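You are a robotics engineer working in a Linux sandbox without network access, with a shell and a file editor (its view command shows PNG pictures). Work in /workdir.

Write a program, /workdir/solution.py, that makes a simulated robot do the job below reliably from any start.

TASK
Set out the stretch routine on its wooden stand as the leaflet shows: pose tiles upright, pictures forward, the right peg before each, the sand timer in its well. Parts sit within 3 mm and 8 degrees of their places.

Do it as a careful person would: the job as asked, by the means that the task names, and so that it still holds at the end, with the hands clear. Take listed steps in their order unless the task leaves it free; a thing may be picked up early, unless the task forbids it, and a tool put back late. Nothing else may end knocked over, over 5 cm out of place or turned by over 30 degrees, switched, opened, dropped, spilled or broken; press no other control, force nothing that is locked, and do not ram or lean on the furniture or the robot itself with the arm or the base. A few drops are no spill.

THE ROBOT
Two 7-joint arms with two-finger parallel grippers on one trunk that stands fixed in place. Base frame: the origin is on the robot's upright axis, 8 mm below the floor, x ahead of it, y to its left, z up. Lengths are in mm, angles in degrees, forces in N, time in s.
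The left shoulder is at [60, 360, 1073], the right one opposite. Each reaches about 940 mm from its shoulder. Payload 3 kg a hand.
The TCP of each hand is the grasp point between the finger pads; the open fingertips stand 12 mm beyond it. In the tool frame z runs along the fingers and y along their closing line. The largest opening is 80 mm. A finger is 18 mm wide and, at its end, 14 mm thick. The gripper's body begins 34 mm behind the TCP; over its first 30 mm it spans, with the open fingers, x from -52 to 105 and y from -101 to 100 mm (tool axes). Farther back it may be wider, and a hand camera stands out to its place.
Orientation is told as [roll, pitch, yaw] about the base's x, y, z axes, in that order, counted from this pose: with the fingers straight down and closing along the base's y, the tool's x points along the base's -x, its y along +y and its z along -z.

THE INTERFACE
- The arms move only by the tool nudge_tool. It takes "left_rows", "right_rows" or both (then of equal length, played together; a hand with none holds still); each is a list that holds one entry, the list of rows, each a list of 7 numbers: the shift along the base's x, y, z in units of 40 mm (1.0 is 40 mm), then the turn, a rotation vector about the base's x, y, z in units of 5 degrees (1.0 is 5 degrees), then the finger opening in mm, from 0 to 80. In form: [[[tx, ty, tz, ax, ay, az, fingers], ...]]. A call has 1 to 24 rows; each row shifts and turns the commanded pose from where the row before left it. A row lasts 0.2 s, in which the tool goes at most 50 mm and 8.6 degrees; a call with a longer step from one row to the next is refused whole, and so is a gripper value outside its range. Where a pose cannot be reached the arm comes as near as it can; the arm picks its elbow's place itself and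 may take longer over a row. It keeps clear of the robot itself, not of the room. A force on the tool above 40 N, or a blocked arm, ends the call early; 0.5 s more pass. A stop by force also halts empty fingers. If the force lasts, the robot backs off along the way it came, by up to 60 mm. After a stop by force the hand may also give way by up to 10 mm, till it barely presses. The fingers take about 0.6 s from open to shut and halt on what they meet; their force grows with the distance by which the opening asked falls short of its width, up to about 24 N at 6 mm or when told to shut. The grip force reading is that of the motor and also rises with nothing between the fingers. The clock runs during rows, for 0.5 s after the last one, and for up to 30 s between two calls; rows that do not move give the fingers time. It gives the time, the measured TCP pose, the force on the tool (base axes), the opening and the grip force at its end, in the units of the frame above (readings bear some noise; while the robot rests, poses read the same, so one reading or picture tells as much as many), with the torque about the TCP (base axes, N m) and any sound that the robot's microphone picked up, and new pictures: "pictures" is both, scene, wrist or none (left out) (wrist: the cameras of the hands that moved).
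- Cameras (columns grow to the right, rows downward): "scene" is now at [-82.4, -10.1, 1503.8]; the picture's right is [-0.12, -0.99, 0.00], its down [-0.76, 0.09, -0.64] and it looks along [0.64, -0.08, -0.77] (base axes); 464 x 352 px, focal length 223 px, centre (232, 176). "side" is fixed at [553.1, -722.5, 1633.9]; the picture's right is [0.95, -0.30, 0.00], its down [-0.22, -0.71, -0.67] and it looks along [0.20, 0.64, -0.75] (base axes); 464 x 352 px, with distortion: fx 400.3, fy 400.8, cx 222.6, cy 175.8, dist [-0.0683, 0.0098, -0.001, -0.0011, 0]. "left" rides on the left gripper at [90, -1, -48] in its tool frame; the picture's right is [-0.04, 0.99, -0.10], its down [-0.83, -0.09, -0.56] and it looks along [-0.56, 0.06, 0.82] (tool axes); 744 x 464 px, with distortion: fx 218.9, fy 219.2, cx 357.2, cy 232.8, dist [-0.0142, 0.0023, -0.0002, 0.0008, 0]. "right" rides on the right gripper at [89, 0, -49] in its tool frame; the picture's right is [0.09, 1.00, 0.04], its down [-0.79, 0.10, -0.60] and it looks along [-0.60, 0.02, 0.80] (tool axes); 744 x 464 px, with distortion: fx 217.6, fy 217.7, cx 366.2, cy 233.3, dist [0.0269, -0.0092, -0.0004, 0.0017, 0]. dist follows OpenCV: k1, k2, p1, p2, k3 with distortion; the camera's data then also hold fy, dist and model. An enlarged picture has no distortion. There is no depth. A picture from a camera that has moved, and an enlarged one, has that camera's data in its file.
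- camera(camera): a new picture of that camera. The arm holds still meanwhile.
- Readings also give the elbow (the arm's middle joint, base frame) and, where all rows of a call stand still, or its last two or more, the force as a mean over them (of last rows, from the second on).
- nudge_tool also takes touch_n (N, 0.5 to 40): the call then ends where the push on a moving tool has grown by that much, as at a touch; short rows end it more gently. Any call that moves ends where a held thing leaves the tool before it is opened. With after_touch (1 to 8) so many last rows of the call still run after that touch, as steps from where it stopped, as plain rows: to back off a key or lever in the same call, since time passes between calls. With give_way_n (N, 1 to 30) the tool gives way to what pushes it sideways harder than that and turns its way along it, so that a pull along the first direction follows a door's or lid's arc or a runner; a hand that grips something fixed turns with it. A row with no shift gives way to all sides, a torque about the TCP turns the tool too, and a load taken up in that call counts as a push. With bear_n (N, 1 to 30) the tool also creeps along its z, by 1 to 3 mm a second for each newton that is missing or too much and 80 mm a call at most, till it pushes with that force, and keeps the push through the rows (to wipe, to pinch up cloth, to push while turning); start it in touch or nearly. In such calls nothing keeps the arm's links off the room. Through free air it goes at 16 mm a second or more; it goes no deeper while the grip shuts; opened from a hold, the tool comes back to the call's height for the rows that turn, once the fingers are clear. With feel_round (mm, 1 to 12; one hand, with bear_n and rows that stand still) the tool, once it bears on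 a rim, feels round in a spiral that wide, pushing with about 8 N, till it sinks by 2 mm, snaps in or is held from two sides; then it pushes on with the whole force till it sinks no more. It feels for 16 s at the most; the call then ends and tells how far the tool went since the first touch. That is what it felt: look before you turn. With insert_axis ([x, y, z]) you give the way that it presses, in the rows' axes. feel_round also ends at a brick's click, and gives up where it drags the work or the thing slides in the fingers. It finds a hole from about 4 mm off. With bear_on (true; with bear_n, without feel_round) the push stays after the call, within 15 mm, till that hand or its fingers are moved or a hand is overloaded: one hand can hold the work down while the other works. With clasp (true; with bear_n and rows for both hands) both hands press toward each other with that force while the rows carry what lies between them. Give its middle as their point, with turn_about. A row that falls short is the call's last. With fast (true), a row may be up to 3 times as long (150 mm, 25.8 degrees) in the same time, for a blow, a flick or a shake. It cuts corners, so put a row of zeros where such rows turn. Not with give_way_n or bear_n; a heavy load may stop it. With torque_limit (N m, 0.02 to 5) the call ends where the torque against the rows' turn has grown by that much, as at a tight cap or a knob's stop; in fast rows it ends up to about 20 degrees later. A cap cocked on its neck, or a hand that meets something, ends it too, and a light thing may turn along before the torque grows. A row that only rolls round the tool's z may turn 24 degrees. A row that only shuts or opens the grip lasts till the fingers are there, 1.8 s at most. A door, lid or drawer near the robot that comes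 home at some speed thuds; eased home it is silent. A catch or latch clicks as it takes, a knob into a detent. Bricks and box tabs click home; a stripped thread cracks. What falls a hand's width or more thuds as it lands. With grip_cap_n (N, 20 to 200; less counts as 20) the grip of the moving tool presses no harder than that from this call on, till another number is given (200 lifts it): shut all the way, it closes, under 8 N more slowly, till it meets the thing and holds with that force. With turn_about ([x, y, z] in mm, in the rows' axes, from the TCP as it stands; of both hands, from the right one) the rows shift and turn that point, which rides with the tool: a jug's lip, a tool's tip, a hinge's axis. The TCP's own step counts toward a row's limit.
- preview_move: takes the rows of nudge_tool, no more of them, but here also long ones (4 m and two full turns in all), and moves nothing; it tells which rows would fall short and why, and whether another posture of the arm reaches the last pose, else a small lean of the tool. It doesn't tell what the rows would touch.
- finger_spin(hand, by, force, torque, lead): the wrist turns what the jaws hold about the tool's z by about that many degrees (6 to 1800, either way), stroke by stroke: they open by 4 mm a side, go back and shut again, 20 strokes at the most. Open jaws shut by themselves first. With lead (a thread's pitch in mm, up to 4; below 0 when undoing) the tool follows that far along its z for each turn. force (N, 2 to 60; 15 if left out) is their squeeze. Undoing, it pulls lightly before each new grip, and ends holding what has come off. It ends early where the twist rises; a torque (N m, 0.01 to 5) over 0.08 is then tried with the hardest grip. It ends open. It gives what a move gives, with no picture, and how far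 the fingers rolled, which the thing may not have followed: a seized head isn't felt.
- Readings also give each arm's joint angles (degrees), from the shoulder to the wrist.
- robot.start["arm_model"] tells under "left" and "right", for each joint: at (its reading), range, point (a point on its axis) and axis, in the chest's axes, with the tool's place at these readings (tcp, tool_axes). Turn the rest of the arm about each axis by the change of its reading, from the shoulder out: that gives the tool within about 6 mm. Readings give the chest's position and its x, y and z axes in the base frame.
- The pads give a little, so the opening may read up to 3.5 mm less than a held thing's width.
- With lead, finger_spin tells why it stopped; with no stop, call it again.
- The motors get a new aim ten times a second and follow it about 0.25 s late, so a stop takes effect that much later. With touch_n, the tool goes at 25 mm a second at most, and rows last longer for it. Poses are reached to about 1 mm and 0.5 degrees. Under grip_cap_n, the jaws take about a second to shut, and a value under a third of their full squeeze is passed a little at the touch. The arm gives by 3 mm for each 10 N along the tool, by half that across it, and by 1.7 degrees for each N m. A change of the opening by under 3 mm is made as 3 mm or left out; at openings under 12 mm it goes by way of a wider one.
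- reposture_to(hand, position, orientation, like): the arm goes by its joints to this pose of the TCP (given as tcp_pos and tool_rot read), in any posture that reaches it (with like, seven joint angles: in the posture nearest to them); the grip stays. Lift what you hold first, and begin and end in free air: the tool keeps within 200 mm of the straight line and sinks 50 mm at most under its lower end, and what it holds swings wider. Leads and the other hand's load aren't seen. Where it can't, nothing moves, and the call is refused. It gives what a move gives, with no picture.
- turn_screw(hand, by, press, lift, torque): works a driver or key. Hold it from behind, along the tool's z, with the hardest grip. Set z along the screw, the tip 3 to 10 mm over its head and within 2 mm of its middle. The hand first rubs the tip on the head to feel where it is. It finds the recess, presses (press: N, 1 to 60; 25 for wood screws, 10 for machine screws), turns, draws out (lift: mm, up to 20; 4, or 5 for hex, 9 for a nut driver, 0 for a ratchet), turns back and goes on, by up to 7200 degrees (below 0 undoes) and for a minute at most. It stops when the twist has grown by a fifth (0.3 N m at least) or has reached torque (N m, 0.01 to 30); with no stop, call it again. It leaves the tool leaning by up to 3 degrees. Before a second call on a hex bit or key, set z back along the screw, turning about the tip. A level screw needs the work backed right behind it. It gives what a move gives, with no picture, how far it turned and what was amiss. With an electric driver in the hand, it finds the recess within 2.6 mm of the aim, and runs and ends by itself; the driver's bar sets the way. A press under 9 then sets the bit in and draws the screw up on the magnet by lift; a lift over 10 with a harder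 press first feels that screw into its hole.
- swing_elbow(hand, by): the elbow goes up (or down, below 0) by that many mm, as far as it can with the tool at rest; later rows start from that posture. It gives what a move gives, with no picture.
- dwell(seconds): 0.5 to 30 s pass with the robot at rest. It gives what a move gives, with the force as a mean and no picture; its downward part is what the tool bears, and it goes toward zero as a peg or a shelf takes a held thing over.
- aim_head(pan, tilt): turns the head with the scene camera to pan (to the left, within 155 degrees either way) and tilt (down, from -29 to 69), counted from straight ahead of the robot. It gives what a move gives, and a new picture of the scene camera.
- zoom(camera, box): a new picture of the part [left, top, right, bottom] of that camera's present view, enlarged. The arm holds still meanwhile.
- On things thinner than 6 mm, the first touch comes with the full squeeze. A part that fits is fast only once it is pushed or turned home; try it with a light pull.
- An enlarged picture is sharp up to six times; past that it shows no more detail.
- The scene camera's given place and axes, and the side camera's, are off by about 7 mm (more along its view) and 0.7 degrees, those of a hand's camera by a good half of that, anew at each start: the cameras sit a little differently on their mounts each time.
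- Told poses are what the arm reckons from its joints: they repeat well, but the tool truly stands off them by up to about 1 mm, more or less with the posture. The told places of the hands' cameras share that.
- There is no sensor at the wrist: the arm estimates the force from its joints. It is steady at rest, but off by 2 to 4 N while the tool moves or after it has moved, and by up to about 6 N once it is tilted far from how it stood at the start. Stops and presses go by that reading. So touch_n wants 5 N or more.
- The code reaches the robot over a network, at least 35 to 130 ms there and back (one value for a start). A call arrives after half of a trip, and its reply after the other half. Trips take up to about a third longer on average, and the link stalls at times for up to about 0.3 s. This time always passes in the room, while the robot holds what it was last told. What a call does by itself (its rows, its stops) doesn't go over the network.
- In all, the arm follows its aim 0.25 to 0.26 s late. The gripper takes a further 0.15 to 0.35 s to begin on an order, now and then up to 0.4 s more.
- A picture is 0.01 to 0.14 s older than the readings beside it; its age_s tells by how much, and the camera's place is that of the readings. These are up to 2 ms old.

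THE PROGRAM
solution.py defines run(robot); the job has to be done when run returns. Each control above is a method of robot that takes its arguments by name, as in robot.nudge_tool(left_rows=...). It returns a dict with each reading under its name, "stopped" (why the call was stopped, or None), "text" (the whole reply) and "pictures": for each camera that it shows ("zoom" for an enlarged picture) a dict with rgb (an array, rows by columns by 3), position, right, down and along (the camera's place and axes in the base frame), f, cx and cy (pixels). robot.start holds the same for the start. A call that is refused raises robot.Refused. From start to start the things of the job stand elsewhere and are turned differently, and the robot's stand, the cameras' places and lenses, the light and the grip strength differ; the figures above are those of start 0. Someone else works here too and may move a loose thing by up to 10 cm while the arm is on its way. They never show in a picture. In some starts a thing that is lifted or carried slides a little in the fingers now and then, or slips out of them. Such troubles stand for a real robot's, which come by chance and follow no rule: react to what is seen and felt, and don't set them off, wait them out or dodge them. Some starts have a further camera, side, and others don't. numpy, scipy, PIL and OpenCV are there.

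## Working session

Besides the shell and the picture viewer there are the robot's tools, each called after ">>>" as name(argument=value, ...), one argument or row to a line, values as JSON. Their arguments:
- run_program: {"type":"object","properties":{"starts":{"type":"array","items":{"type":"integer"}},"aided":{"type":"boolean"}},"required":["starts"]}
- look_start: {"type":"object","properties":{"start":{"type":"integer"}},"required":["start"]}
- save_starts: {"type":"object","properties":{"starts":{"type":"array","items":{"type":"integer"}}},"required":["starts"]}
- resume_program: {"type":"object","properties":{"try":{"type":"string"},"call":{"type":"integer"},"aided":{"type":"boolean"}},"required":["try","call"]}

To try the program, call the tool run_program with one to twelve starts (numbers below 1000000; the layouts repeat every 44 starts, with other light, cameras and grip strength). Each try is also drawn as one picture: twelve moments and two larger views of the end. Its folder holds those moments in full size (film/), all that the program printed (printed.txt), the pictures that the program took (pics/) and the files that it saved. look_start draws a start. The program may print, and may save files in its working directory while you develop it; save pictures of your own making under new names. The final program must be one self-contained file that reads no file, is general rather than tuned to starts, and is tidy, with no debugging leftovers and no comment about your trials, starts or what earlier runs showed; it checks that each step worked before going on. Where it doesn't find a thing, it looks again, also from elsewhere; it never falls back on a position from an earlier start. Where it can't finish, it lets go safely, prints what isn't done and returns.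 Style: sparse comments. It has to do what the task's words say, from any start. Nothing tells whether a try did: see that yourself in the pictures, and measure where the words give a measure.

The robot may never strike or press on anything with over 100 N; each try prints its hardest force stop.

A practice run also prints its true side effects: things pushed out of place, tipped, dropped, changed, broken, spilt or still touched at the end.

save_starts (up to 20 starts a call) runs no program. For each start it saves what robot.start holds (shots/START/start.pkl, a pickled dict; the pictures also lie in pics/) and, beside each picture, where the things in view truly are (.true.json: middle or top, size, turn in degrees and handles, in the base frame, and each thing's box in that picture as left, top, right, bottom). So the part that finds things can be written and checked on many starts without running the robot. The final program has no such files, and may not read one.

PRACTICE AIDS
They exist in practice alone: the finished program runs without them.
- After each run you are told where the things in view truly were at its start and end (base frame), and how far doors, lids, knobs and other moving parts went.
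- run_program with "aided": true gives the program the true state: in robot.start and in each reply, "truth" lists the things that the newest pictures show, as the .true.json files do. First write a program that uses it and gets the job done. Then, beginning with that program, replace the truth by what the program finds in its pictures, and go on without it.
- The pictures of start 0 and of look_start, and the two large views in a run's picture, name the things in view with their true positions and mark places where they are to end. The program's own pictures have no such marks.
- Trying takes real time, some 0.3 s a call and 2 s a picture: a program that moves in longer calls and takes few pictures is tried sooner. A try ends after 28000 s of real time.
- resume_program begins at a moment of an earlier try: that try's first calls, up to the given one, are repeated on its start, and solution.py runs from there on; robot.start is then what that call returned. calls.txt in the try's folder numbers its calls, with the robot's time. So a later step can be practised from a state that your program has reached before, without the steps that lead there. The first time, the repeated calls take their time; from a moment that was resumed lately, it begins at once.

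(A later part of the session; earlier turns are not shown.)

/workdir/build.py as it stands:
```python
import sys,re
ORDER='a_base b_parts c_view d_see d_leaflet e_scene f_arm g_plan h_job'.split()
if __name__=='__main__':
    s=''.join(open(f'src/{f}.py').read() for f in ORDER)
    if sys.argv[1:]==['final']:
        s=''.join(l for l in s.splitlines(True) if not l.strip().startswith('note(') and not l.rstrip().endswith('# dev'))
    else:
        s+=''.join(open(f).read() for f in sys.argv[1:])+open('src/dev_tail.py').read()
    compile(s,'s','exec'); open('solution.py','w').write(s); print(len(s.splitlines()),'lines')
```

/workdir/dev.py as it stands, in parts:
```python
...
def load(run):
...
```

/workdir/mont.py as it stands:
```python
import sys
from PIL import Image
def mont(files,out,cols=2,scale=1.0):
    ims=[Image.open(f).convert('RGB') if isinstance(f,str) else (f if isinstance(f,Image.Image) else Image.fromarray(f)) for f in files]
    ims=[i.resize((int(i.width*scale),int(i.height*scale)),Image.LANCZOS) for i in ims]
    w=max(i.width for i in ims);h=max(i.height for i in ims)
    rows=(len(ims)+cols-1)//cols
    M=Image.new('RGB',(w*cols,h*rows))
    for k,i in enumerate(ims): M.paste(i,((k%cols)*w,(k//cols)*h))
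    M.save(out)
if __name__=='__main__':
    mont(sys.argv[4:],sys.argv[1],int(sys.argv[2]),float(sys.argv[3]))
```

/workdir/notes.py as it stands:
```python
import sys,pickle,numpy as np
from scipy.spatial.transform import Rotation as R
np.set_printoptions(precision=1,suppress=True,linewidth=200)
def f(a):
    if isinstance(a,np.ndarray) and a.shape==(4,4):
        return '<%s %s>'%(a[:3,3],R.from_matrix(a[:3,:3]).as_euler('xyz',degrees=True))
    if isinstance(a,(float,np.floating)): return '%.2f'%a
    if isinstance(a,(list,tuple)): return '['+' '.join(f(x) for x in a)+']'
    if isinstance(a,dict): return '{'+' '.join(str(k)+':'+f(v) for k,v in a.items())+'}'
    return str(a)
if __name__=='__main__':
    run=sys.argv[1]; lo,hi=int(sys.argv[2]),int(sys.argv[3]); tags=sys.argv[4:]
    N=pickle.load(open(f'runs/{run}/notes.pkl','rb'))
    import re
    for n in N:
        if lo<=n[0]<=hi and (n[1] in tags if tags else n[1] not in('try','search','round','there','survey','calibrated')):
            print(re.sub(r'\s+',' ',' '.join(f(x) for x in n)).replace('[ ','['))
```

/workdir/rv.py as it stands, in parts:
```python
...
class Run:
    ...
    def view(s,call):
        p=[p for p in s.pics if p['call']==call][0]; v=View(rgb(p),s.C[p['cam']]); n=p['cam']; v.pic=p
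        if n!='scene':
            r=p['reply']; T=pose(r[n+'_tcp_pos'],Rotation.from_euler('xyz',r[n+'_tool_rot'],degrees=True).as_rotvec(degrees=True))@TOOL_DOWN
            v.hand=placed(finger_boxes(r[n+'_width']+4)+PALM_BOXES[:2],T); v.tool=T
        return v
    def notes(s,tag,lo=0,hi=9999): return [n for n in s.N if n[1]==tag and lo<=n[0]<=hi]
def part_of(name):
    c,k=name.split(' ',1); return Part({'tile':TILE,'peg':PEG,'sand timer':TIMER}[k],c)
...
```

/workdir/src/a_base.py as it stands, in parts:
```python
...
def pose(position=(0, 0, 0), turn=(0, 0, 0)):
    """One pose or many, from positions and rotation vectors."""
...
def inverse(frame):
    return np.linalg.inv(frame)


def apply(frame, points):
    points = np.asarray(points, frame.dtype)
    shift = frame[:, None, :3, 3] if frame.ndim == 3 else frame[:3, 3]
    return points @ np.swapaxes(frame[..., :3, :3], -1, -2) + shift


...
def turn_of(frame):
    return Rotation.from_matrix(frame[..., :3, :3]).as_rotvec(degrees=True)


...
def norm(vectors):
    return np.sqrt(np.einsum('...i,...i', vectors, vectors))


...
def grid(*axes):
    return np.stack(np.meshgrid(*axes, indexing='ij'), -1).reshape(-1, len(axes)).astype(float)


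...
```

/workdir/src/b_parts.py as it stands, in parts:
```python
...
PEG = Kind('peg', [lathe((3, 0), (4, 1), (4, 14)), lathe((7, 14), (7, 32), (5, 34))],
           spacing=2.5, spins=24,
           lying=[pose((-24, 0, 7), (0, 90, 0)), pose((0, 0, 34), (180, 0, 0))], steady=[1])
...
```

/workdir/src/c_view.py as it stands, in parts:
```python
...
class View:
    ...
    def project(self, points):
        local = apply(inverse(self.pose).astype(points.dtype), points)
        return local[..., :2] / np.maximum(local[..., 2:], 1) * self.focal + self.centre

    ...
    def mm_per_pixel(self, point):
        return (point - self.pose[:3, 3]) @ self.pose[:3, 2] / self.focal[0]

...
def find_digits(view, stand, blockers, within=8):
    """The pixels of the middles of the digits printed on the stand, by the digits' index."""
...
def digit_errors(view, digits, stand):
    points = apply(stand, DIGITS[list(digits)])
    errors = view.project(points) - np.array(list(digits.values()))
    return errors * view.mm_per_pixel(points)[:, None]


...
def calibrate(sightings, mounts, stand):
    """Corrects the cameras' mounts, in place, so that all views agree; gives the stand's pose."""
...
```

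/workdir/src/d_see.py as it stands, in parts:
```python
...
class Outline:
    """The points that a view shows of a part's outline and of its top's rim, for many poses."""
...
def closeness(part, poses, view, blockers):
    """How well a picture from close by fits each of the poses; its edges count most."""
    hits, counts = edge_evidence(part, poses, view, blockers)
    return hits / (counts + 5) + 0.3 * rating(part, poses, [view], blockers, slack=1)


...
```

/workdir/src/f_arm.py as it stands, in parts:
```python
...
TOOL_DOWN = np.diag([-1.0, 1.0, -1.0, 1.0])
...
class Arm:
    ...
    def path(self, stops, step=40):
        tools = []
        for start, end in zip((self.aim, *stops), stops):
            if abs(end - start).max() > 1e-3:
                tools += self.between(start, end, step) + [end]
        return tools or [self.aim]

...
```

View /workdir/tmp/a.png

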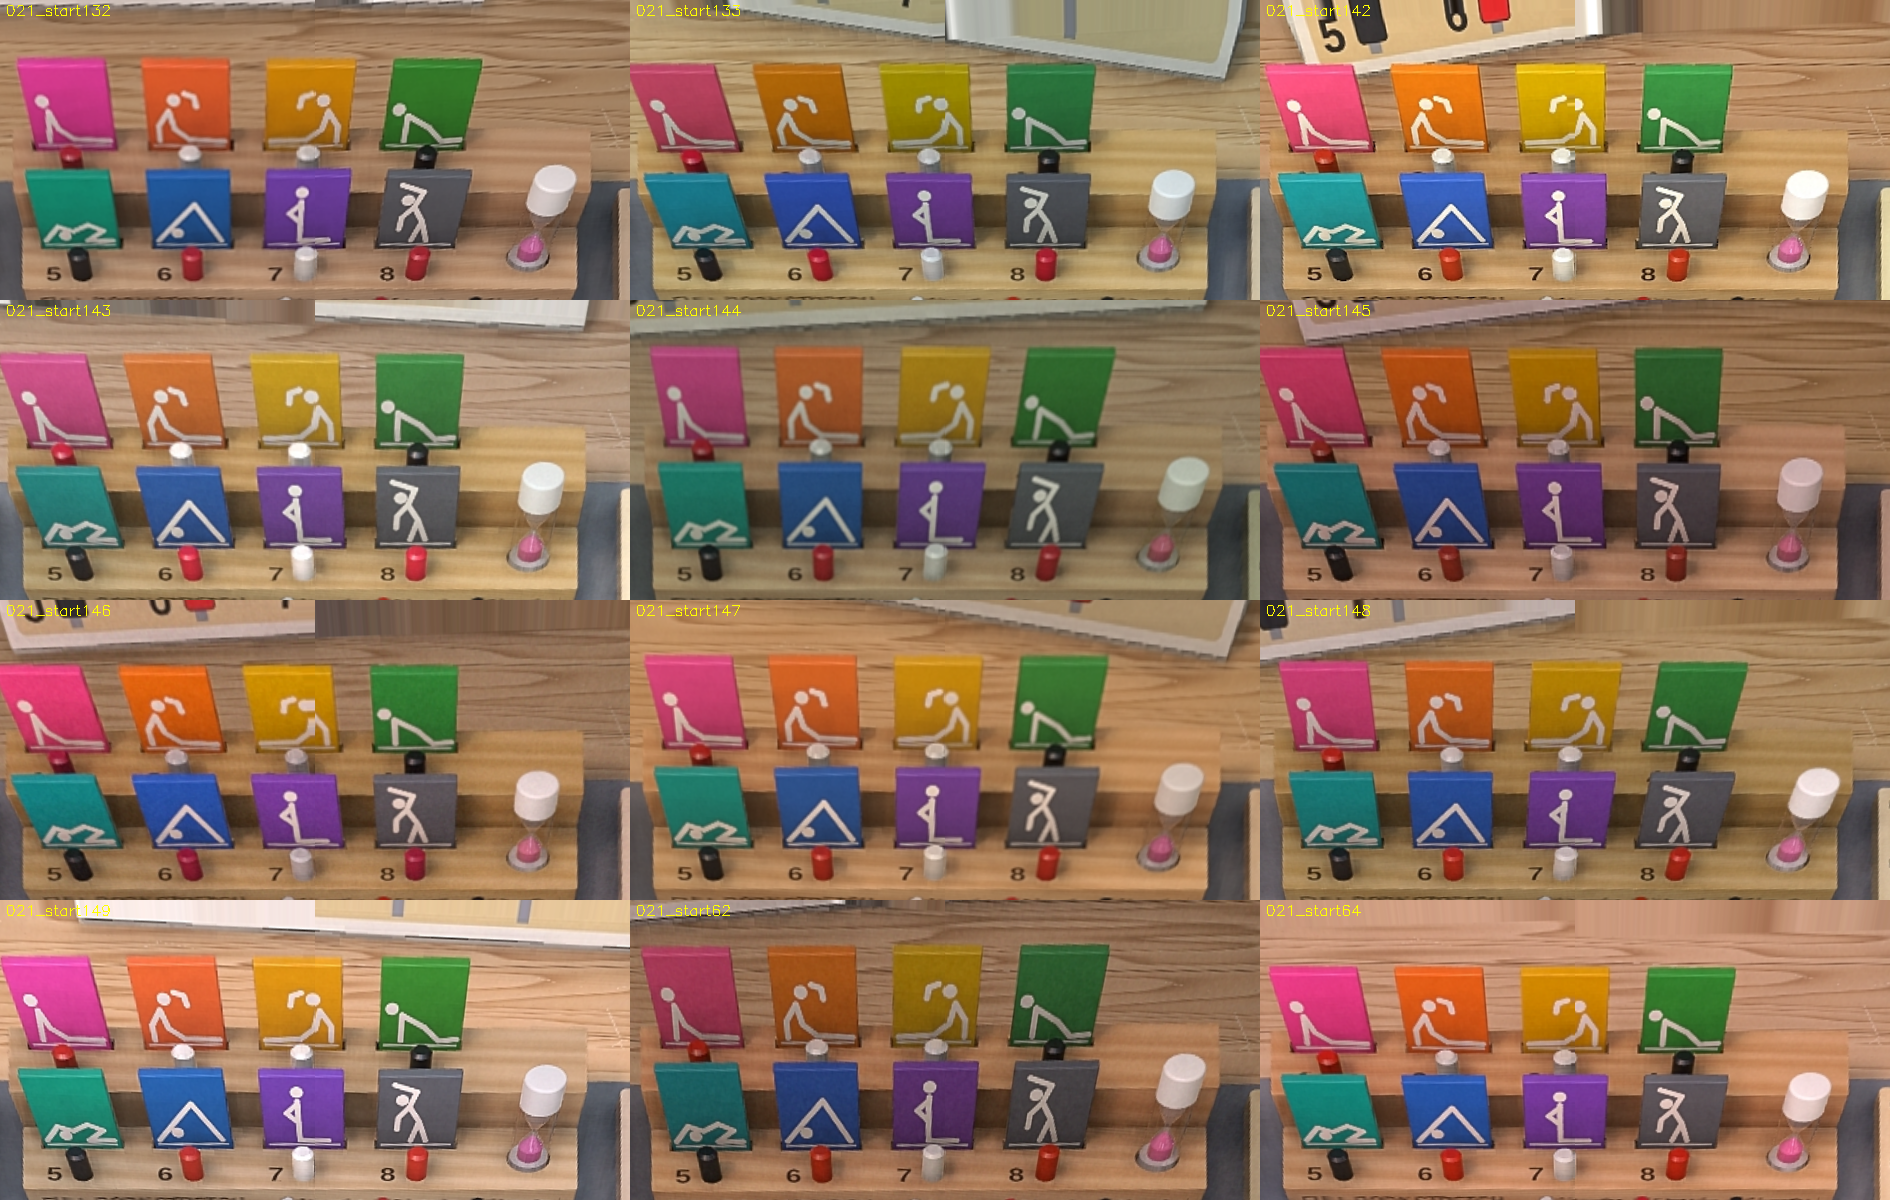

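```bash
cd /workdir && cat > tmp/t69.py <<'E'
import sys,pickle,numpy as np
np.set_printoptions(precision=0,suppress=True,linewidth=200)
log=pickle.load(open(f'runs/{sys.argv[1]}/log.pkl','rb'))
for h in('left','right'):
    prev=None; last=None
    for i,l in enumerate(log):
        r=l[2]
        if h+'_joint angles' not in r: continue
        J=np.array(r[h+'_joint angles']); line=f"{h} {i} {l[0][:5]} {J} {np.array(r[h+'_tcp_pos'])} {np.array(r[h+'_tool_rot'])} E {np.array(r[h+'_elbow'])}"
        if prev is not None and (abs(J[0])>85 or abs(prev[0])>85) and abs(J-prev).max()>12:
            if last!=pl: print(pl)
            print(line); last=line
        prev=J; pl=line
E
python tmp/t69.py 021_start132; python notes.py 021_start132 545 700 | grep -v "digits\|seat\|stand 4" | cut -c1-170
```

```text
left 439 nudge [ -25.   51.   53.  100.  -49.   55. -138.] [678. 136. 852.] [ -0.   0. 174.] E [ 339.  416. 1233.]
left 440 nudge [-143.   53.  132.  144.  -37.   80.  -79.] [ 401.  500. 1099.] [ -0.   0. -90.] E [ -78.  539. 1309.]
left 441 nudge [-143.   53.  132.  144.  -36.   80.  -79.] [ 401.  499. 1100.] [ -0.  -0. -90.] E [ -78.  540. 1308.]
left 442 repos [ -11.  -34.  -10.  146.   -6.   67. -107.] [ 400.  499. 1100.] [  0.  -0. -90.] E [ -50.  354. 1380.]
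right 551 nudge [ -10.  -34.  -10.  147.   -6.   67. -107.] [ 400. -500. 1100.] [ 0.  0. 90.] E [ -51. -355. 1380.]
right 552 nudge [ 107.  -61. -107.  128.  -74.   40. -183.] [ 616. -304.  868.] [  -0.   20. -131.] E [ 219. -613. 1204.]
right 560 nudge [ 108.  -62. -108.  128.  -76.   39. -182.] [ 616. -304.  855.] [  -0.   20. -131.] E [ 223. -613. 1199.]
right 563 nudge [ 132.  -56. -112.  117.  -79.   42. -140.] [ 663. -179.  875.] [   0.   19. -156.] E [ 303. -517. 1224.]
right 586 nudge [ 136.  -58. -115.  107.  -80.   46. -130.] [ 718. -198.  878.] [  -0.   20. -171.] E [ 320. -504. 1209.]
right 587 nudge [ 139.  -49. -113.  122.  -84.   49.  -96.] [ 611. -130.  870.] [  0.  20. 174.] E [ 306. -471. 1257.]
right 613 nudge [ 138.  -51. -112.  122.  -87.   50.  -95.] [ 611. -134.  865.] [  0.  20. 174.] E [ 309. -480. 1247.]
right 614 nudge [ 137.  -59. -114.   93.  -85.   49. -122.] [ 813. -272.  950.] [  0.  30. 174.] E [ 322. -501. 1207.]
right 616 nudge [ 131.  -45. -107.  119.  -88.   48. -100.] [ 672. -176.  951.] [  0.  30. 174.] E [ 278. -489. 1279.]
right 618 nudge [  92.  -36.  -88.  145.  -91.   35. -101.] [ 560. -294.  950.] [ -0.  30. 174.] E [ 149. -541. 1330.]
right 620 nudge [ 40. -56. -49. 144. -39.  82. -77.] [ 399. -500. 1100.] [ 0. -0. 90.] E [ -78. -556. 1295.]
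right 679 nudge [ 60.  30. -36. 129.  10.  -8. -73.] [ 661. -126.  909.] [-38.   2.  95.] E [ 210. -198. 1313.]
right 680 nudge [ 99.  62. -65. 124.  -9.   5. -90.] [612. -43. 869.] [  0.  55. 159.] E [  87.  -58. 1193.]
right 701 nudge [100.  61. -66. 125. -11.   5. -88.] [612. -44. 873.] [ -0.  55. 159.] E [  86.  -58. 1195.]
right 702 nudge [  51.   30.  -22.  118.   -8.   18. -133.] [621. -45. 865.] [  0.  20. 174.] E [ 223. -204. 1309.]
546 move red peg 1.72 right 14 <[615.9 -304.8 832. ] [180. -20. 49.]> wood stand <[715.9 -197.7 810.1] [0. 0. -6.]>
554 seen red peg <[616.5 -304. 800.2] [-0. -0. -71.]>
557 gripped red peg 0.42 12.90 [0.3 -2.4 3.6]
559 reference red peg <[616.4 -304. 800.2] [0.1 0. 48.7]> <[616.4 -304. 800.2] [0.1 0. 48.7]>
562 hold red peg <[616.4 -304.2 822.8] [0.1 0. 48.7]> [0. 0. -2.] 0.30 0.35
566 hold red peg <[716. -196.9 844.3] [-0.2 -0.1 8.8]> [0. 0. -2.] 0.32 0.33
570 hold red peg <[716.4 -197.8 830.6] [-0.1 -0.1 8.9]> [1. 0. -1.] 0.25 0.34
572 lower 0 0 14.19 [0.8 -1.6 0.8]
574 lower 1.60 0 14.29 [2.1 -1.4 2.1]
576 lower -1.60 0 14.28 [1.8 -1.2 0.2]
578 lower 0 1.60 13.98 [-0.3 0.7 1. ]
581 lower 0 -1.60 13.98 [-0.3 -1.7 1.1]
583 lower 3.20 0 14.28 [-0.3 -1.1 0.5]
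585 lower -3.20 0 13.78 [0.1 -2.9 2.5]
585 put red peg False [0.1 -2.9 2.5]
589 hold red peg <[611.2 -130.5 838. ] [-0.2 0.2 -6.2]> [0. 0. -2.] 0.30 0.31
593 hold red peg <[612.5 -131.4 824.4] [-0.1 0.1 -6.1]> [0. 0. -2.] 0.33 0.38
595 lower 0 0 13.40 [0.3 -1. 1.9]
597 lower 0 0 11.86 [0. -2.2 4.8]
600 lower 1.60 0 11.30 [1.3 -1.3 -0.2]
602 lower 1.60 0 9.27 [2.9 -1.9 1.8]
605 lower -1.60 0 8.69 [1.4 -2.7 -0.1]
607 lower -1.60 0 5.97 [1.6 -2.3 4.1]
609 lower 0 1.60 5.20 [-0.4 -2.1 1.3]
611 lower 0 1.60 1.44 [-4.8 -3.9 8.6]
611 put red peg True [-4.8 -3.9 8.6]
635 stand 18 7 <[718.7 -120.4 799.6] [0. 0. -6.1]>
635 move red peg 9.52 right 14 <[617.6 -133. 833.7] [-180. -45. 172.9]> wood stand <[807.1 -263.5 858.6] [141.1 90. 0. ]>
641 seen red peg <[587.8 -130.6 824.6] [-5.5 90. -16.5]>
644 gripped red peg -0.79 12.50 [1.1 -2.1 1.5]
646 reference red peg <[587.7 -131. 824.6] [85.6 -89.8 83.2]> <[586.8 -132.3 825.4] [85.6 -89.8 83.2]>
649 hold red peg <[587.3 -131. 847.1] [85.6 -89.8 83.2]> [0. 0. 0.] 0.68 0.68
655 hold red peg <[807.4 -263.4 878.4] [-31.3 -89.9 70.4]> [1. 0. -1.] 0.57 0.57
659 hold red peg <[807. -262.8 864.6] [-31.3 -89.9 70.4]> [0. 0. 0.] 0.61 0.61
661 lower 0 0 -0.33 [0.7 -0.8 3. ]
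661 put red peg True [0.7 -0.8 3. ]
663 move red peg 4.55 right 14 <[783.2 -282.8 867.8] [180. 35. -141.1]> wood strip <[616.5 -88.7 804.2] [-0. 0. -6.1]>
669 seen red peg <[808.9 -264.7 858.6] [-4. -90. 42.2]>
673 gripped red peg 0.45 12.50 [-0.9 -0.9 1.3]
675 reference red peg <[808.9 -264.6 858.6] [84.7 89.9 -56.8]> <[809.9 -265.7 859.3] [84.7 89.9 -56.8]>
678 hold red peg <[808.6 -264.7 881.4] [84.7 89.9 -56.8]> [0. 0. 0.] 0.55 0.55
683 hold red peg <[620.8 -47.4 838.2] [-0. -0.3 -21.3]> [1. 0. 0.] 0.75 0.76
687 hold red peg <[621.9 -45.7 825.7] [-0. -0.3 -21.3]> [2. 0. -1.] 0.73 0.77
689 lower 0 0 15.51 [1. 0.5 1.4]
691 lower 1.60 0 15.72 [0.3 -1.3 4.4]
693 lower -1.60 0 14.11 [0.1 -4. 3.9]
696 lower 0 1.60 0.81 [-0.3 -0.6 10. ]
696 put red peg True [-0.3 -0.6 10. ]
698 move red peg 1.54 right 14 <[620.4 -45.2 836. ] [180. -20. -6.1]> wood stand <[716.6 -197.6 809.6] [0. 0. -6.1]>/workdir/notes.py:17: UserWarning: Gimbal lock detected. Setting third angle to zero since it is not possible to uniquely determine all angles.
  print(re.sub(r'\s+',' ',' '.join(f(x) for x in n)).replace('[ ','['))
```

```bash
cd /workdir && cat > tmp/t70.py <<'E'
import sys; sys.path.insert(0,'.')
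from rv import *
R=Run(sys.argv[1]); lo,hi=int(sys.argv[2]),int(sys.argv[3]); ims=[]
for n in R.N:
    if lo<=n[0]<=hi and n[1] in('seen','reference','hold'):
        v=R.view(n[0]); p=part_of(n[2]); P=n[3]; h=apply(P,p.kind.heart)
        k=380/((70 if p.kind is PEG else 140)/v.mm_per_pixel(h)); m=v.project(h); A=np.array([[k,0,190-k*m[0]],[0,k,170-k*m[1]]])
        im=cv2.warpAffine((v.rgb/v.camera.grey*115).clip(0,255).astype(np.uint8),A,(380,340),flags=cv2.INTER_CUBIC)
        for q in Outline(p,P[None],v,[]).pixels: cv2.circle(im,tuple(int(x) for x in ((q*k+A[:,2])*8).round()),8,(0,255,0),-1,cv2.LINE_AA,3)
        cv2.putText(im,f'{n[0]} {n[1]}',(3,15),0,.5,(255,255,0)); ims.append(im)
mont(ims[:12],'tmp/a.png',4)
E
python tmp/t70.py 021_start132 546 600
```

```text
(no output)
```

View /workdir/tmp/a.png

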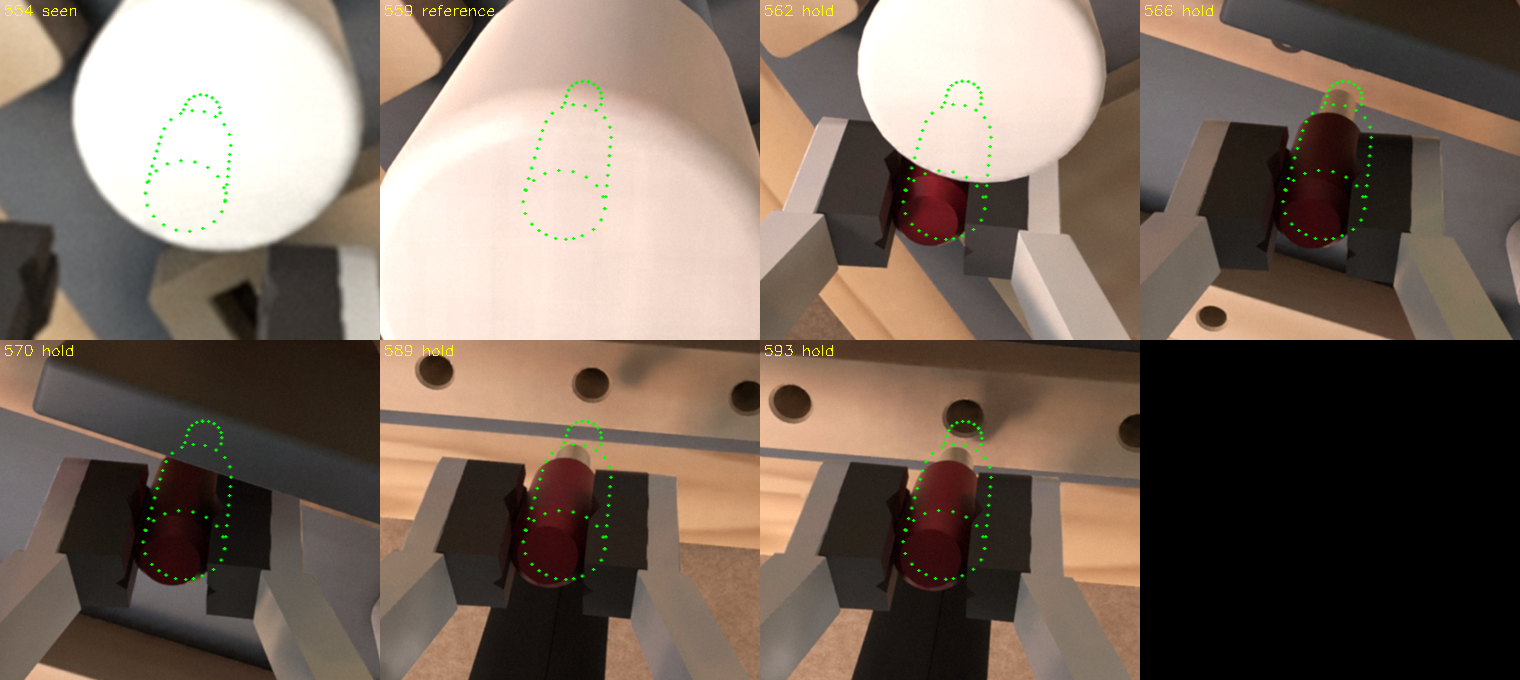

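```bash
cd /workdir && cat > tmp/t71.py <<'E'
import sys,glob; sys.path.insert(0,'.')
from rv import *
np.set_printoptions(precision=1,suppress=True,linewidth=200)
tot=Counter()
for d in sorted(sum((glob.glob(f'runs/{b}_*') for b in sys.argv[1:]),[])):
    N=pickle.load(open(d+'/notes.pkl','rb')); log=pickle.load(open(d+'/log.pkl','rb')); O={'left':[],'right':[]}; M={'left':[],'right':[]}
    for n in N:
        if n[1]=='move': h=n[4]
        if n[1]=='reference':
            r=log[n[0]][2] if h+'_tcp_pos' in log[n[0]][2] else log[n[0]-1][2]
            T=pose(r[h+'_tcp_pos'],Rotation.from_euler('xyz',r[h+'_tool_rot'],degrees=True).as_rotvec(degrees=True))@TOOL_DOWN
            off=(inverse(T)@n[4])[:3,3]-(inverse(T)@n[3])[:3,3]; L=[]
            O[h].append((n[2][-3:],off))
        if n[1]=='seat': fx=n[2][5:9]
        if n[1]=='lower': L.append(n[2:5])
        if n[1]=='put' and L:
            tot[n[2][-3:],L[-1][:2]==(0,0)]+=1
            if L[-1][:2]!=(0,0): M[h].append(f'{n[2][-3:]}/{fx}{L[-1][:2] if n[3] else "X"}')
    for h in O:
        P=np.array([o for k,o in O[h] if k=='peg']); A=np.array([o for k,o in O[h]])
        if len(A) and (M[h] or abs(np.median(A[:,1]))>=1): print(d[5:],h,len(A),'y %.1f'%np.median(A[:,1]),'pegs',len(P),np.median(P,0) if len(P) else '',*M[h])
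print(tot)
E
python tmp/t71.py 018 019 020 021
```

```text
Traceback (most recent call last):
  File "/workdir/tmp/t71.py", line 11, in <module>
    T=pose(r[h+'_tcp_pos'],Rotation.from_euler('xyz',r[h+'_tool_rot'],degrees=True).as_rotvec(degrees=True))@TOOL_DOWN
           ~^^^^^^^^^^^^^^
KeyError: 'left_tcp_pos'
```

```bash
cd /workdir && cat src/c_view.py
```

```text
# ---------------------------------------------------------------- pictures

class View:
    """A picture, freed of distortion."""

    def __init__(self, picture, camera):
        axes = np.array([picture['right'], picture['down'], picture['along']]).T
        self.told = pose(picture['position'], turn_of(axes))
        self.camera = camera
        self.focal = np.array([picture['f'], picture.get('fy', picture['f'])], np.float32)
        self.centre = np.array([picture['cx'], picture['cy']], np.float32) - 0.5
        self.rgb = np.asarray(picture['rgb'], np.float32)
        self.size = np.array(self.rgb.shape[1::-1])
        self.border = np.array([2, 2])
        if picture.get('dist') is not None:
            lens = np.eye(3)
            lens[[0, 1], [0, 1]], lens[:2, 2] = self.focal, self.centre
            maps = cv2.initUndistortRectifyMap(lens, np.array(picture['dist'], float), None, lens,
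                                               tuple(self.size.tolist()), cv2.CV_32FC1)
            self.rgb = cv2.remap(self.rgb, *maps, cv2.INTER_CUBIC,
                                 borderMode=cv2.BORDER_REPLICATE).clip(0, 255)
            source = np.stack(maps, -1)
            outside = ((source < 0) | (source > self.size - 1)).any(-1)
            blank = np.argwhere(outside)[:, ::-1] / self.size
            self.border = 2 + self.size * np.minimum(blank, 1 - blank).min(1).max(initial=0)
        self.hand = []

    @property
    def pose(self):
        return self.told @ self.camera.mount

    def project(self, points):
        local = apply(inverse(self.pose).astype(points.dtype), points)
        return local[..., :2] / np.maximum(local[..., 2:], 1) * self.focal + self.centre

    def shows(self, pixels):
        return ((pixels > self.border) & (pixels < self.size - 1 - self.border)).all(-1)

    def mm_per_pixel(self, point):
        return (point - self.pose[:3, 3]) @ self.pose[:3, 2] / self.focal[0]

    def colours(self, pixels):
        return sample(self.rgb, pixels) / self.camera.grey

    def sees(self, points, blockers):
        """Which of the points lie in the picture, hidden by neither the hand nor a blocker."""
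        eye = self.pose[:3, 3].astype(np.float32)
        rays = (points - eye).astype(np.float32)
        ranges = norm(rays)
        rays /= ranges[:, None]
        seen = self.shows(self.project(points))
        for middle, half in self.hand + blockers:
            toward = (middle[:3, 3] - eye).astype(np.float32)
            grazing = toward @ toward - half @ half
            near = np.nonzero(seen & (rays @ toward > (grazing ** 0.5 if grazing > 0 else -1e9)))[0]
            if len(near):
                slowness = 1 / (middle[:3, :3].T @ rays[near].T + 1e-9)
                at = (toward @ middle[:3, :3])[:, None] * slowness
                spread = half[:, None] * abs(slowness)
                enter, leave = (at - spread).max(0), (at + spread).min(0)
                seen[near] = (enter > leave) | (leave < 0) | (enter > ranges[near] - 2)
        return seen


class Camera:
    """A camera with the correction of its told pose and the colour that the grey mat has in it."""

    def __init__(self, robot, name):
        self.robot, self.name = robot, name
        self.mount = np.eye(4)
        self.grey = np.ones(3, np.float32)

    def look(self):
        return View(self.robot.camera(camera=self.name)['pictures'][self.name], self)

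    def zoom(self, view, points):
        """An enlarged picture of the points; view is what the camera shows at present."""
        pixels = view.project(points).clip(0, view.size)
        half = max(np.ptp(pixels, axis=0) / view.size).clip(1 / 6, 1) * view.size / 2
        middle = ((pixels.min(0) + pixels.max(0)) / 2).clip(half, view.size - half)
        frame = np.r_[middle - half, middle + half].round().astype(int).tolist()
        enlarged = View(self.robot.zoom(camera=self.name, box=frame)['pictures']['zoom'], self)
        enlarged.hand = view.hand
        return enlarged


def sample(image, pixels):
    """Interpolated values of an image at any array of pixels."""
    flat = pixels.reshape(-1, 2).astype(np.float32)
    padded = np.pad(flat, ((0, 1024 - len(flat) % 1024), (0, 0))).reshape(-1, 1024, 2)
    values = cv2.remap(image, padded, None, cv2.INTER_LINEAR, borderMode=cv2.BORDER_REPLICATE)
    values = values.reshape((-1,) + image.shape[2:])[:len(flat)]
    return values.reshape(pixels.shape[:-1] + image.shape[2:])


def closed(image, size):
    return cv2.morphologyEx(image, cv2.MORPH_CLOSE, np.ones((int(size) | 1,) * 2, np.uint8))


def find_stand(view, middle, spread):
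    """The stand's pose from its eight dark slots, searched round (x, y, z, yaw), or None."""
    warm = view.rgb[..., 0] - 0.4 * view.rgb[..., 2]
    warm = cv2.GaussianBlur(np.log(warm.clip(0) + 12), (0, 0), 0.7)
    inner = np.array([(0, -18, 0), (0, -6, 0), (0, 6, 0), (0, 18, 0)])
    outer = np.array([(0, -36, 0), (-11, -6, 0), (11, 6, 0), (0, 34, 0)])
    points = (SLOTS[:, None] + np.stack([inner, outer])[:, None]).reshape(-1, 3)

    def rate(guesses):
        pixels = view.project(apply(level(*guesses.T).astype(np.float32), points))
        values = sample(warm, pixels).reshape(len(guesses), 2, 8, 4)
        contrast = (values[:, 1] - values[:, 0]).clip(-0.3, 0.6) / 0.6
        return (contrast.mean(2) + contrast.min(2)).mean(1) / 2

    step = np.array([6, 12, 25, 3.0])
    counts = np.ceil(np.array(spread) / step)
    guesses = grid(*[np.arange(-n, n + 1) for n in counts]) * step + middle
    for scale in (0.5, 0.25, 0.12, 0):
        scores = np.concatenate([rate(guesses[i:i + 8000]) for i in range(0, len(guesses), 8000)])
        best = guesses[np.argsort(-scores)[:60]]
        guesses = best.repeat(50, 0) + RANDOM.normal(size=(3000, 4)) * step * scale
        guesses = guesses.clip(np.subtract(middle, spread), np.add(middle, spread))
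    return level(*np.median(best, axis=0)) if scores.max() > 0.45 else None


def find_digits(view, stand, blockers, within=8):
    """The pixels of the middles of the digits printed on the stand, by the digits' index."""
    found, step = {}, 0.25
    side = np.arange(-within - 12, within + 12, step)
    patch = grid(side, side, [0]).reshape(len(side), len(side), 3)
    plane = patch + UP
    around = apply(stand, (DIGITS[:, None] + grid((-7, 0, 7), (-5, 0, 5), [0])).reshape(-1, 3))
    for index in np.nonzero(view.sees(around, blockers).reshape(8, -1).all(1))[0]:
        digit = DIGITS[index]
        pixels = view.project(apply(stand, patch + digit))
        grey = sample(view.rgb, pixels)[..., :2].mean(-1)
        dark = grey < 0.72 * closed(cv2.GaussianBlur(grey, (0, 0), 2), 7 / step)
        count, labels, stats, middles = cv2.connectedComponentsWithStats(dark.astype(np.uint8))
        for label in range(1, count):
            width, height = stats[label, 2:4] * step
            if not (7.5 < width < 12.5 and 12 < height < 16.5
                    and norm(middles[label] * step + side[0]) < within):
                continue
            away = cv2.distanceTransform((labels != label).astype(np.uint8), cv2.DIST_L2, 3) * step
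            ink, ring = away < 1.5, (away >= 1.5) & (away < 3)
            wood = plane @ np.linalg.lstsq(plane[ring], grey[ring], rcond=None)[0]
            shade = 1 - grey / np.maximum(wood, 1)
            if abs(shade[ring]).max() < 0.25 and view.shows(pixels[ring]).all():
                middle = np.average(patch[ink], 0, (shade[ink] - 0.05).clip(0))
                found[index] = view.project(apply(stand, middle + digit))
    return found


def digit_errors(view, digits, stand):
    points = apply(stand, DIGITS[list(digits)])
    errors = view.project(points) - np.array(list(digits.values()))
    return errors * view.mm_per_pixel(points)[:, None]


def fit_stand(view, digits, stand, trust):
    """The stand's pose by one view's digits; trust is how far (x, y, z, yaw) may be off."""
    def errors(change):
        return np.r_[digit_errors(view, digits, stand @ level(*change)).ravel() / 0.15,
                     change / trust]
    return stand @ level(*least_squares(errors, np.zeros(4), loss='soft_l1', f_scale=2).x)


def calibrate(sightings, mounts, stand):
    """Corrects the cameras' mounts, in place, so that all views agree; gives the stand's pose."""
    sightings = [(view, digits) for view, digits in sightings if len(digits) >= 2]

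    def errors(values):
        changes = values[4:].reshape(-1, 6)
        for mount, change in zip(mounts, changes):
            mount[:] = pose(change[:3], change[3:])
        out = [values[:4] / 100, (changes / (4, 4, 4, 0.4, 0.4, 0.4)).ravel()]
        for view, digits in sightings:
            off = digit_errors(view, digits, stand @ level(*values[:4]))
            # The arm's own error shifts all digits of a view alike, so their mean counts less.
            out += [(off - off.mean(0)).ravel() / 0.15, off.mean(0) / 0.3]
        return np.concatenate(out)
    values = least_squares(errors, np.zeros(4 + 6 * len(mounts)), loss='soft_l1', f_scale=2).x
    errors(values)
    return stand @ level(*values[:4])


def follow_stand(views, before, blockers):
    """The stand's pose near the one it had, which leads to the most digits in their places."""
    most, best = 0, before
    for stand in before @ pose(grid((0, -30, 30, -60, 60), (0, -35, 35), [0])):
        for within in (25, 8):
            hiding = placed(blockers, stand @ inverse(before))
            sightings = [(view, find_digits(view, stand, hiding, within)) for view in views]
            stand = calibrate(sightings, [], stand)
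        fitting = [index for view, digits in sightings if digits
                   for index, off in zip(digits, digit_errors(view, digits, stand))
                   if norm(off) < 2]
        note('stand', len(fitting), len(set(fitting)), stand)
        # A fit at another height has taken one row for the other.
        if len(fitting) > most and abs(stand[2, 3] - before[2, 3]) < 10:
            most, best = len(fitting), stand
        if len(set(fitting)) > 6:
            break
    return best
```

```bash
cd /workdir && sed -i "s/r=log\[n\[0\]\]\[2\] if .*/r=next(l[2] for l in log[n[0]::-1] if h+'_tcp_pos' in l[2])/" tmp/t71.py && python tmp/t71.py 018 019 020 021
```

```text
018_start25 right 16 y -0.0 pegs 5 [ 0.   0.  -0.5] ile/stan(1.6, 0)
019_start64 right 8 y 0.0 pegs 3 [-0.   0.5  0. ] ile/stan(1.6, 0)
019_start68 right 43 y 0.0 pegs 5 [-0.5  0.   0. ] ile/rack(1.6, 0)
020_start132 right 1 y -1.0 pegs 0 
020_start133 left 12 y -0.5 pegs 6 [-0.  -0.3 -0. ] ile/stan(0, 1.6)
021_start132 right 14 y -1.2 pegs 6 [ 0.2 -1.5  0. ] peg/stanX peg/stri(0, 1.6) peg/stri(0, 1.6)
Counter({('ile', True): 518, ('peg', True): 418, ('mer', True): 47, ('ile', False): 4, ('peg', False): 3})
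```

```bash
cd /workdir && cat > tmp/t72.py <<'E'
import sys,glob; sys.path.insert(0,'.')
from rv import *
np.set_printoptions(precision=1,suppress=True,linewidth=200)
rows=[]
for d in sorted(sum((glob.glob(f'runs/{b}_*') for b in sys.argv[1:]),[])):
    N=pickle.load(open(d+'/notes.pkl','rb')); c=[n for n in N if n[1]=='calibrated'][0]
    rows.append((sum(c[4]),d[5:],c[4],[c[3][h][0][:3,3] for h in('left','right')]))
for r in sorted(rows,key=lambda r:r[0])[:10]+[r for r in rows if '132' in r[1]]: print(r[1],r[2],*r[3])
print(np.median([r[0] for r in rows]))
E
python tmp/t72.py 017 018 019 020 021; P=runs/021_start132/pics; python mont.py tmp/a.png 2 0.9 $(ls $P/*right.png | sed -n 2,5p)
```

```text
021_start64 [6, 3, 4, 3, 7, 5, 6, 5] [-0.8 -1.4 10.3] [-4.4  4.7  3.8]
021_start146 [6, 4, 4, 5, 5, 7, 6, 7, 7] [ 3.1 -1.4 13.7] [ 1.6  3.  -0.9]
021_start144 [5, 2, 4, 3, 4, 7, 8, 4, 8, 7] [0.4 1.1 0.3] [-0.  -1.4 -1. ]
020_start138 [6, 2, 8, 8, 8, 5, 4, 1, 5, 6] [-4.8 -3.   1.5] [3.1 1.5 6. ]
020_start140 [6, 4, 7, 6, 4, 5, 4, 2, 8, 7] [-1.1 -2.3  6.9] [0.8 2.  5.6]
021_start62 [6, 2, 7, 6, 8, 7, 4, 4, 4, 7] [ 0.   3.1 -0.2] [-2.4 -0.7 -2.8]
018_start24 [5, 2, 1, 6, 8, 7, 8, 4, 8, 7] [-0.6  3.3  5.5] [-4.4  0.1 -2.3]
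019_start68 [6, 2, 7, 7, 6, 6, 7, 1, 8, 6] [0.8 6.9 2.5] [-3.   2.2 -3.1]
019_start69 [6, 2, 5, 6, 7, 5, 8, 4, 8, 5] [-3.3  1.8  0.1] [ 3.8 -0.1 -5.2]
020_start135 [6, 2, 8, 4, 7, 7, 6, 6, 4, 7] [-1.2 -0.5  9.1] [ 0.5  2.9 -2. ]
020_start132 [6, 4, 7, 4, 8, 7, 7, 1, 7, 7] [ 1.  -4.5 11.7] [ 2.8 -1.9  1.8]
021_start132 [6, 4, 8, 4, 8, 7, 7, 1, 7, 7] [ 1.1 -4.6 12. ] [ 2.1 -2.3  2. ]
61.0
```

View /workdir/tmp/a.png

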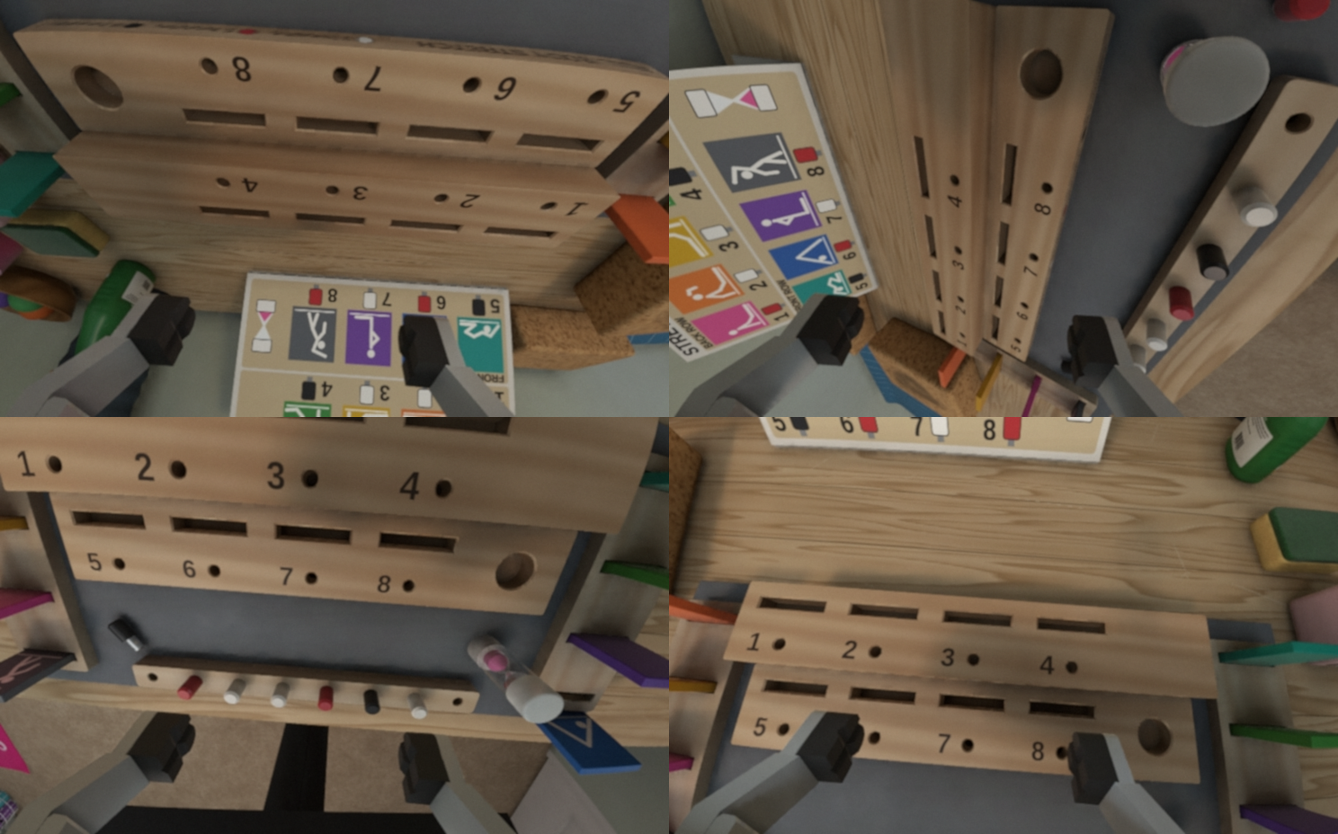

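```bash
cd /workdir && cat > tmp/t73.py <<'E'
import sys,glob; sys.path.insert(0,'.')
from rv import *
from multiprocessing import Pool
np.set_printoptions(precision=1,suppress=True,linewidth=200)
def tool(R,c,h):
    r=next(l[2] for l in R.log[c::-1] if h+'_tcp_pos' in l[2])
    return pose(r[h+'_tcp_pos'],Rotation.from_euler('xyz',r[h+'_tool_rot'],degrees=True).as_rotvec(degrees=True))@TOOL_DOWN
def offsets(R,refs):
    O={}
    for n,v in refs:
        held=inverse(v.tool)@n[3]; sh=grid(*[np.arange(-2.4,2.5,.4)]*3)
        s=closeness(part_of(n[2]),v.tool@pose(sh)@held,v,[])-.004*norm(sh)**2; w=np.exp(60*(s-s.max()))
        O.setdefault(v.camera.name,[]).append(w@sh/w.sum())
    return {h:np.median(o,0) for h,o in O.items()}
def one(d):
    R=Run(d[5:]); c=R.notes('calibrated')[0]
    V=[R.view(p['call']) for p in R.pics if 0<p['call']<=c[0] and (p['cam']!='scene' or p['zoom'])][-10:]
    refs=[(n,R.view(n[0])) for n in R.notes('reference') if n[2].endswith('peg') and n[3][2,2]>.9]
    refs=[r for h in('left','right') for r in [r for r in refs if r[1].camera.name==h][:3]]
    a=offsets(R,refs); S=[(v,find_digits(v,R.stand,[])) for v in V]
    st=calibrate(S,[R.C[k].mount for k in('scene','left','right')],R.stand); b=offsets(R,refs)
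    return d[5:],c[4],[len(s) for _,s in S],a,b
if __name__=='__main__':
    with Pool(2) as P: res=P.map(one,sorted(sum((glob.glob(f'runs/{b}*') for b in sys.argv[1:]),[])),1)
    for r in res:
        if max(abs(o).max() for k in(3,4) for o in r[k].values())>.9 or sum(r[2])-sum(r[1])>5: print(r[0],''.join(map(str,r[1])),''.join(map(str,r[2])),*[f'{h[0]}{r[3][h]}>{r[4][h]}' for h in r[3]])
    for k in 3,4: print(np.sqrt(np.mean([o**2 for r in res for o in r[k].values()],0)).round(2).tolist())
E
OMP_NUM_THREADS=1 python tmp/t73.py 020 021 019
```

```text
019_start64 6286768647 6286868647 l[ 0.1 -0.1  0.1]>[0.5 0.  1.7] r[-0.1  0.3 -0.1]>[ 0.2 -0.1  1.6]
019_start66 6275878687 6275878687 l[-0.4  0.3  0.2]>[-0.4  0.3  0.2] r[-1.   0.2  1. ]>[-1.1  0.2  1. ]
019_start71 6488477477 6488878477 l[-0.1  0.   0.2]>[-0.   0.2  1.4] r[0.1 0.  0. ]>[0.2 0.  0.8]Traceback (most recent call last):
  File "/workdir/tmp/t73.py", line 26, in <module>
    if max(abs(o).max() for k in(3,4) for o in r[k].values())>.9 or sum(r[2])-sum(r[1])>5: print(r[0],''.join(map(str,r[1])),''.join(map(str,r[2])),*[f'{h[0]}{r[3][h]}>{r[4][h]}' for h in r[3]])
       ~~~^^^^^^^^^^^^^^^^^^^^^^^^^^^^^^^^^^^^^^^^^^^^^^^^^^^
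ValueError: max() iterable argument is empty
```

```bash
cd /workdir && sed -i 's/for o in r\[k\].values())>.9 or/for o in [*r[k].values(),UP*0])>.9 or/' tmp/t73.py && OMP_NUM_THREADS=1 python tmp/t73.py 020 021 019
```

```text
019_start64 6286768647 6286868647 l[ 0.1 -0.1  0.1]>[0.5 0.  1.7] r[-0.1  0.3 -0.1]>[ 0.2 -0.1  1.6]
019_start66 6275878687 6275878687 l[-0.4  0.3  0.2]>[-0.4  0.3  0.2] r[-1.   0.2  1. ]>[-1.1  0.2  1. ]
019_start71 6488477477 6488878477 l[-0.1  0.   0.2]>[-0.   0.2  1.4] r[0.1 0.  0. ]>[0.2 0.  0.8]
021_start132 6484877177 6484877177 l[-0.1  0.1  0.1]>[-0.1  0.1  0.1] r[-0.  -2.4  0. ]>[-0.  -2.4  0. ]
021_start146 644557677 6475777677 l[-0.2  0.2  0.1]>[-0.2  0.2  0.2] r[0.1 0.1 0.1]>[0.1 0.2 0.1]
021_start64 63437565 6386867567 l[-0.1  0.4  0.2]>[-0.4  0.1  0.1] r[-0.4  0.1  0.1]>[-0.5  0.   0.4]
[0.29, 0.37, 0.24]
[0.32, 0.37, 0.43]
```

```bash
cd /workdir && cat > tmp/t74.py <<'E'
import sys,glob; sys.path.insert(0,'.')
import rv
from rv import *
np.set_printoptions(precision=2,suppress=True,linewidth=200)
ls=least_squares
def spy(*a,**k):
    r=ls(*a,**k); print('  cost %.1f nfev %d status %d'%(r.cost,r.nfev,r.status)); return r
rv.least_squares=spy
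for run in sys.argv[1:]:
    R=Run(run); c=R.notes('calibrated')[0]; print(run,R.stand[:3,3])
    V=[R.view(p['call']) for p in R.pics if 0<p['call']<=c[0] and (p['cam']!='scene' or p['zoom'])][-10:]
    S=[(v,find_digits(v,R.stand,[])) for v in V]
    st=calibrate(S,[R.C[k].mount for k in('scene','left','right')],R.stand); print(' ',st[:3,3])
    for k in R.C: print(' ',k,R.C[k].mount[:3,3],turn_of(R.C[k].mount))
    for v,d in S:
        e=digit_errors(v,d,st); print('  ',v.camera.name,len(d),e.mean(0),'max dev %.2f'%abs(e-e.mean(0)).max())
E
python tmp/t74.py 021_start132 019_start64
```

```text
021_start132 [ 718.45 -120.53  800.16]
  cost 88.8 nfev 29 status 2
  [ 718.44 -120.53  800.16]
  scene [-1.38  1.14  1.73] [-0.25 -0.62 -0.31]
  left [ 1.1  -4.56 12.04] [0.43 0.   0.05]
  right [ 2.13 -2.31  2.02] [-0.1   0.13 -0.21]
   scene 6 [-0.01 -0.11] max dev 0.15
   scene 4 [0.   0.12] max dev 0.17
   left 8 [-0.35  0.13] max dev 0.45
   left 4 [0.13 0.34] max dev 0.17
   left 8 [-0.  -0.2] max dev 0.51
   left 7 [ 0.2  -0.28] max dev 0.33
   right 7 [ 4.25 -0.71] max dev 0.45
   right 1 [2.11 0.98] max dev 0.00
   right 7 [-0.24  0.22] max dev 0.36
   right 7 [-0.45  0.26] max dev 0.23
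019_start64 [651.5  -17.46 819.27]
  cost 65.9 nfev 23 status 2
  [652.69 -17.53 817.46]
  scene [ 4.52 -8.06 -0.13] [ 0.58  0.07 -0.57]
  left [-1.57 -0.83 10.42] [-0.14  0.1  -0.03]
  right [-4.92  5.03  3.7 ] [0.08 0.11 0.07]
   scene 6 [-0.1  -0.06] max dev 0.18
   scene 2 [0.12 0.03] max dev 0.16
   left 8 [-0.62  0.08] max dev 0.34
   left 6 [0.36 0.31] max dev 0.35
   left 8 [-0.1   0.14] max dev 0.24
   left 6 [ 0.22 -0.88] max dev 0.23
   right 8 [ 1.11 -0.01] max dev 0.34
   right 6 [0.04 0.18] max dev 0.34
   right 4 [-1.03 -0.11] max dev 0.29
   right 7 [-0.08 -0.04] max dev 0.39
```

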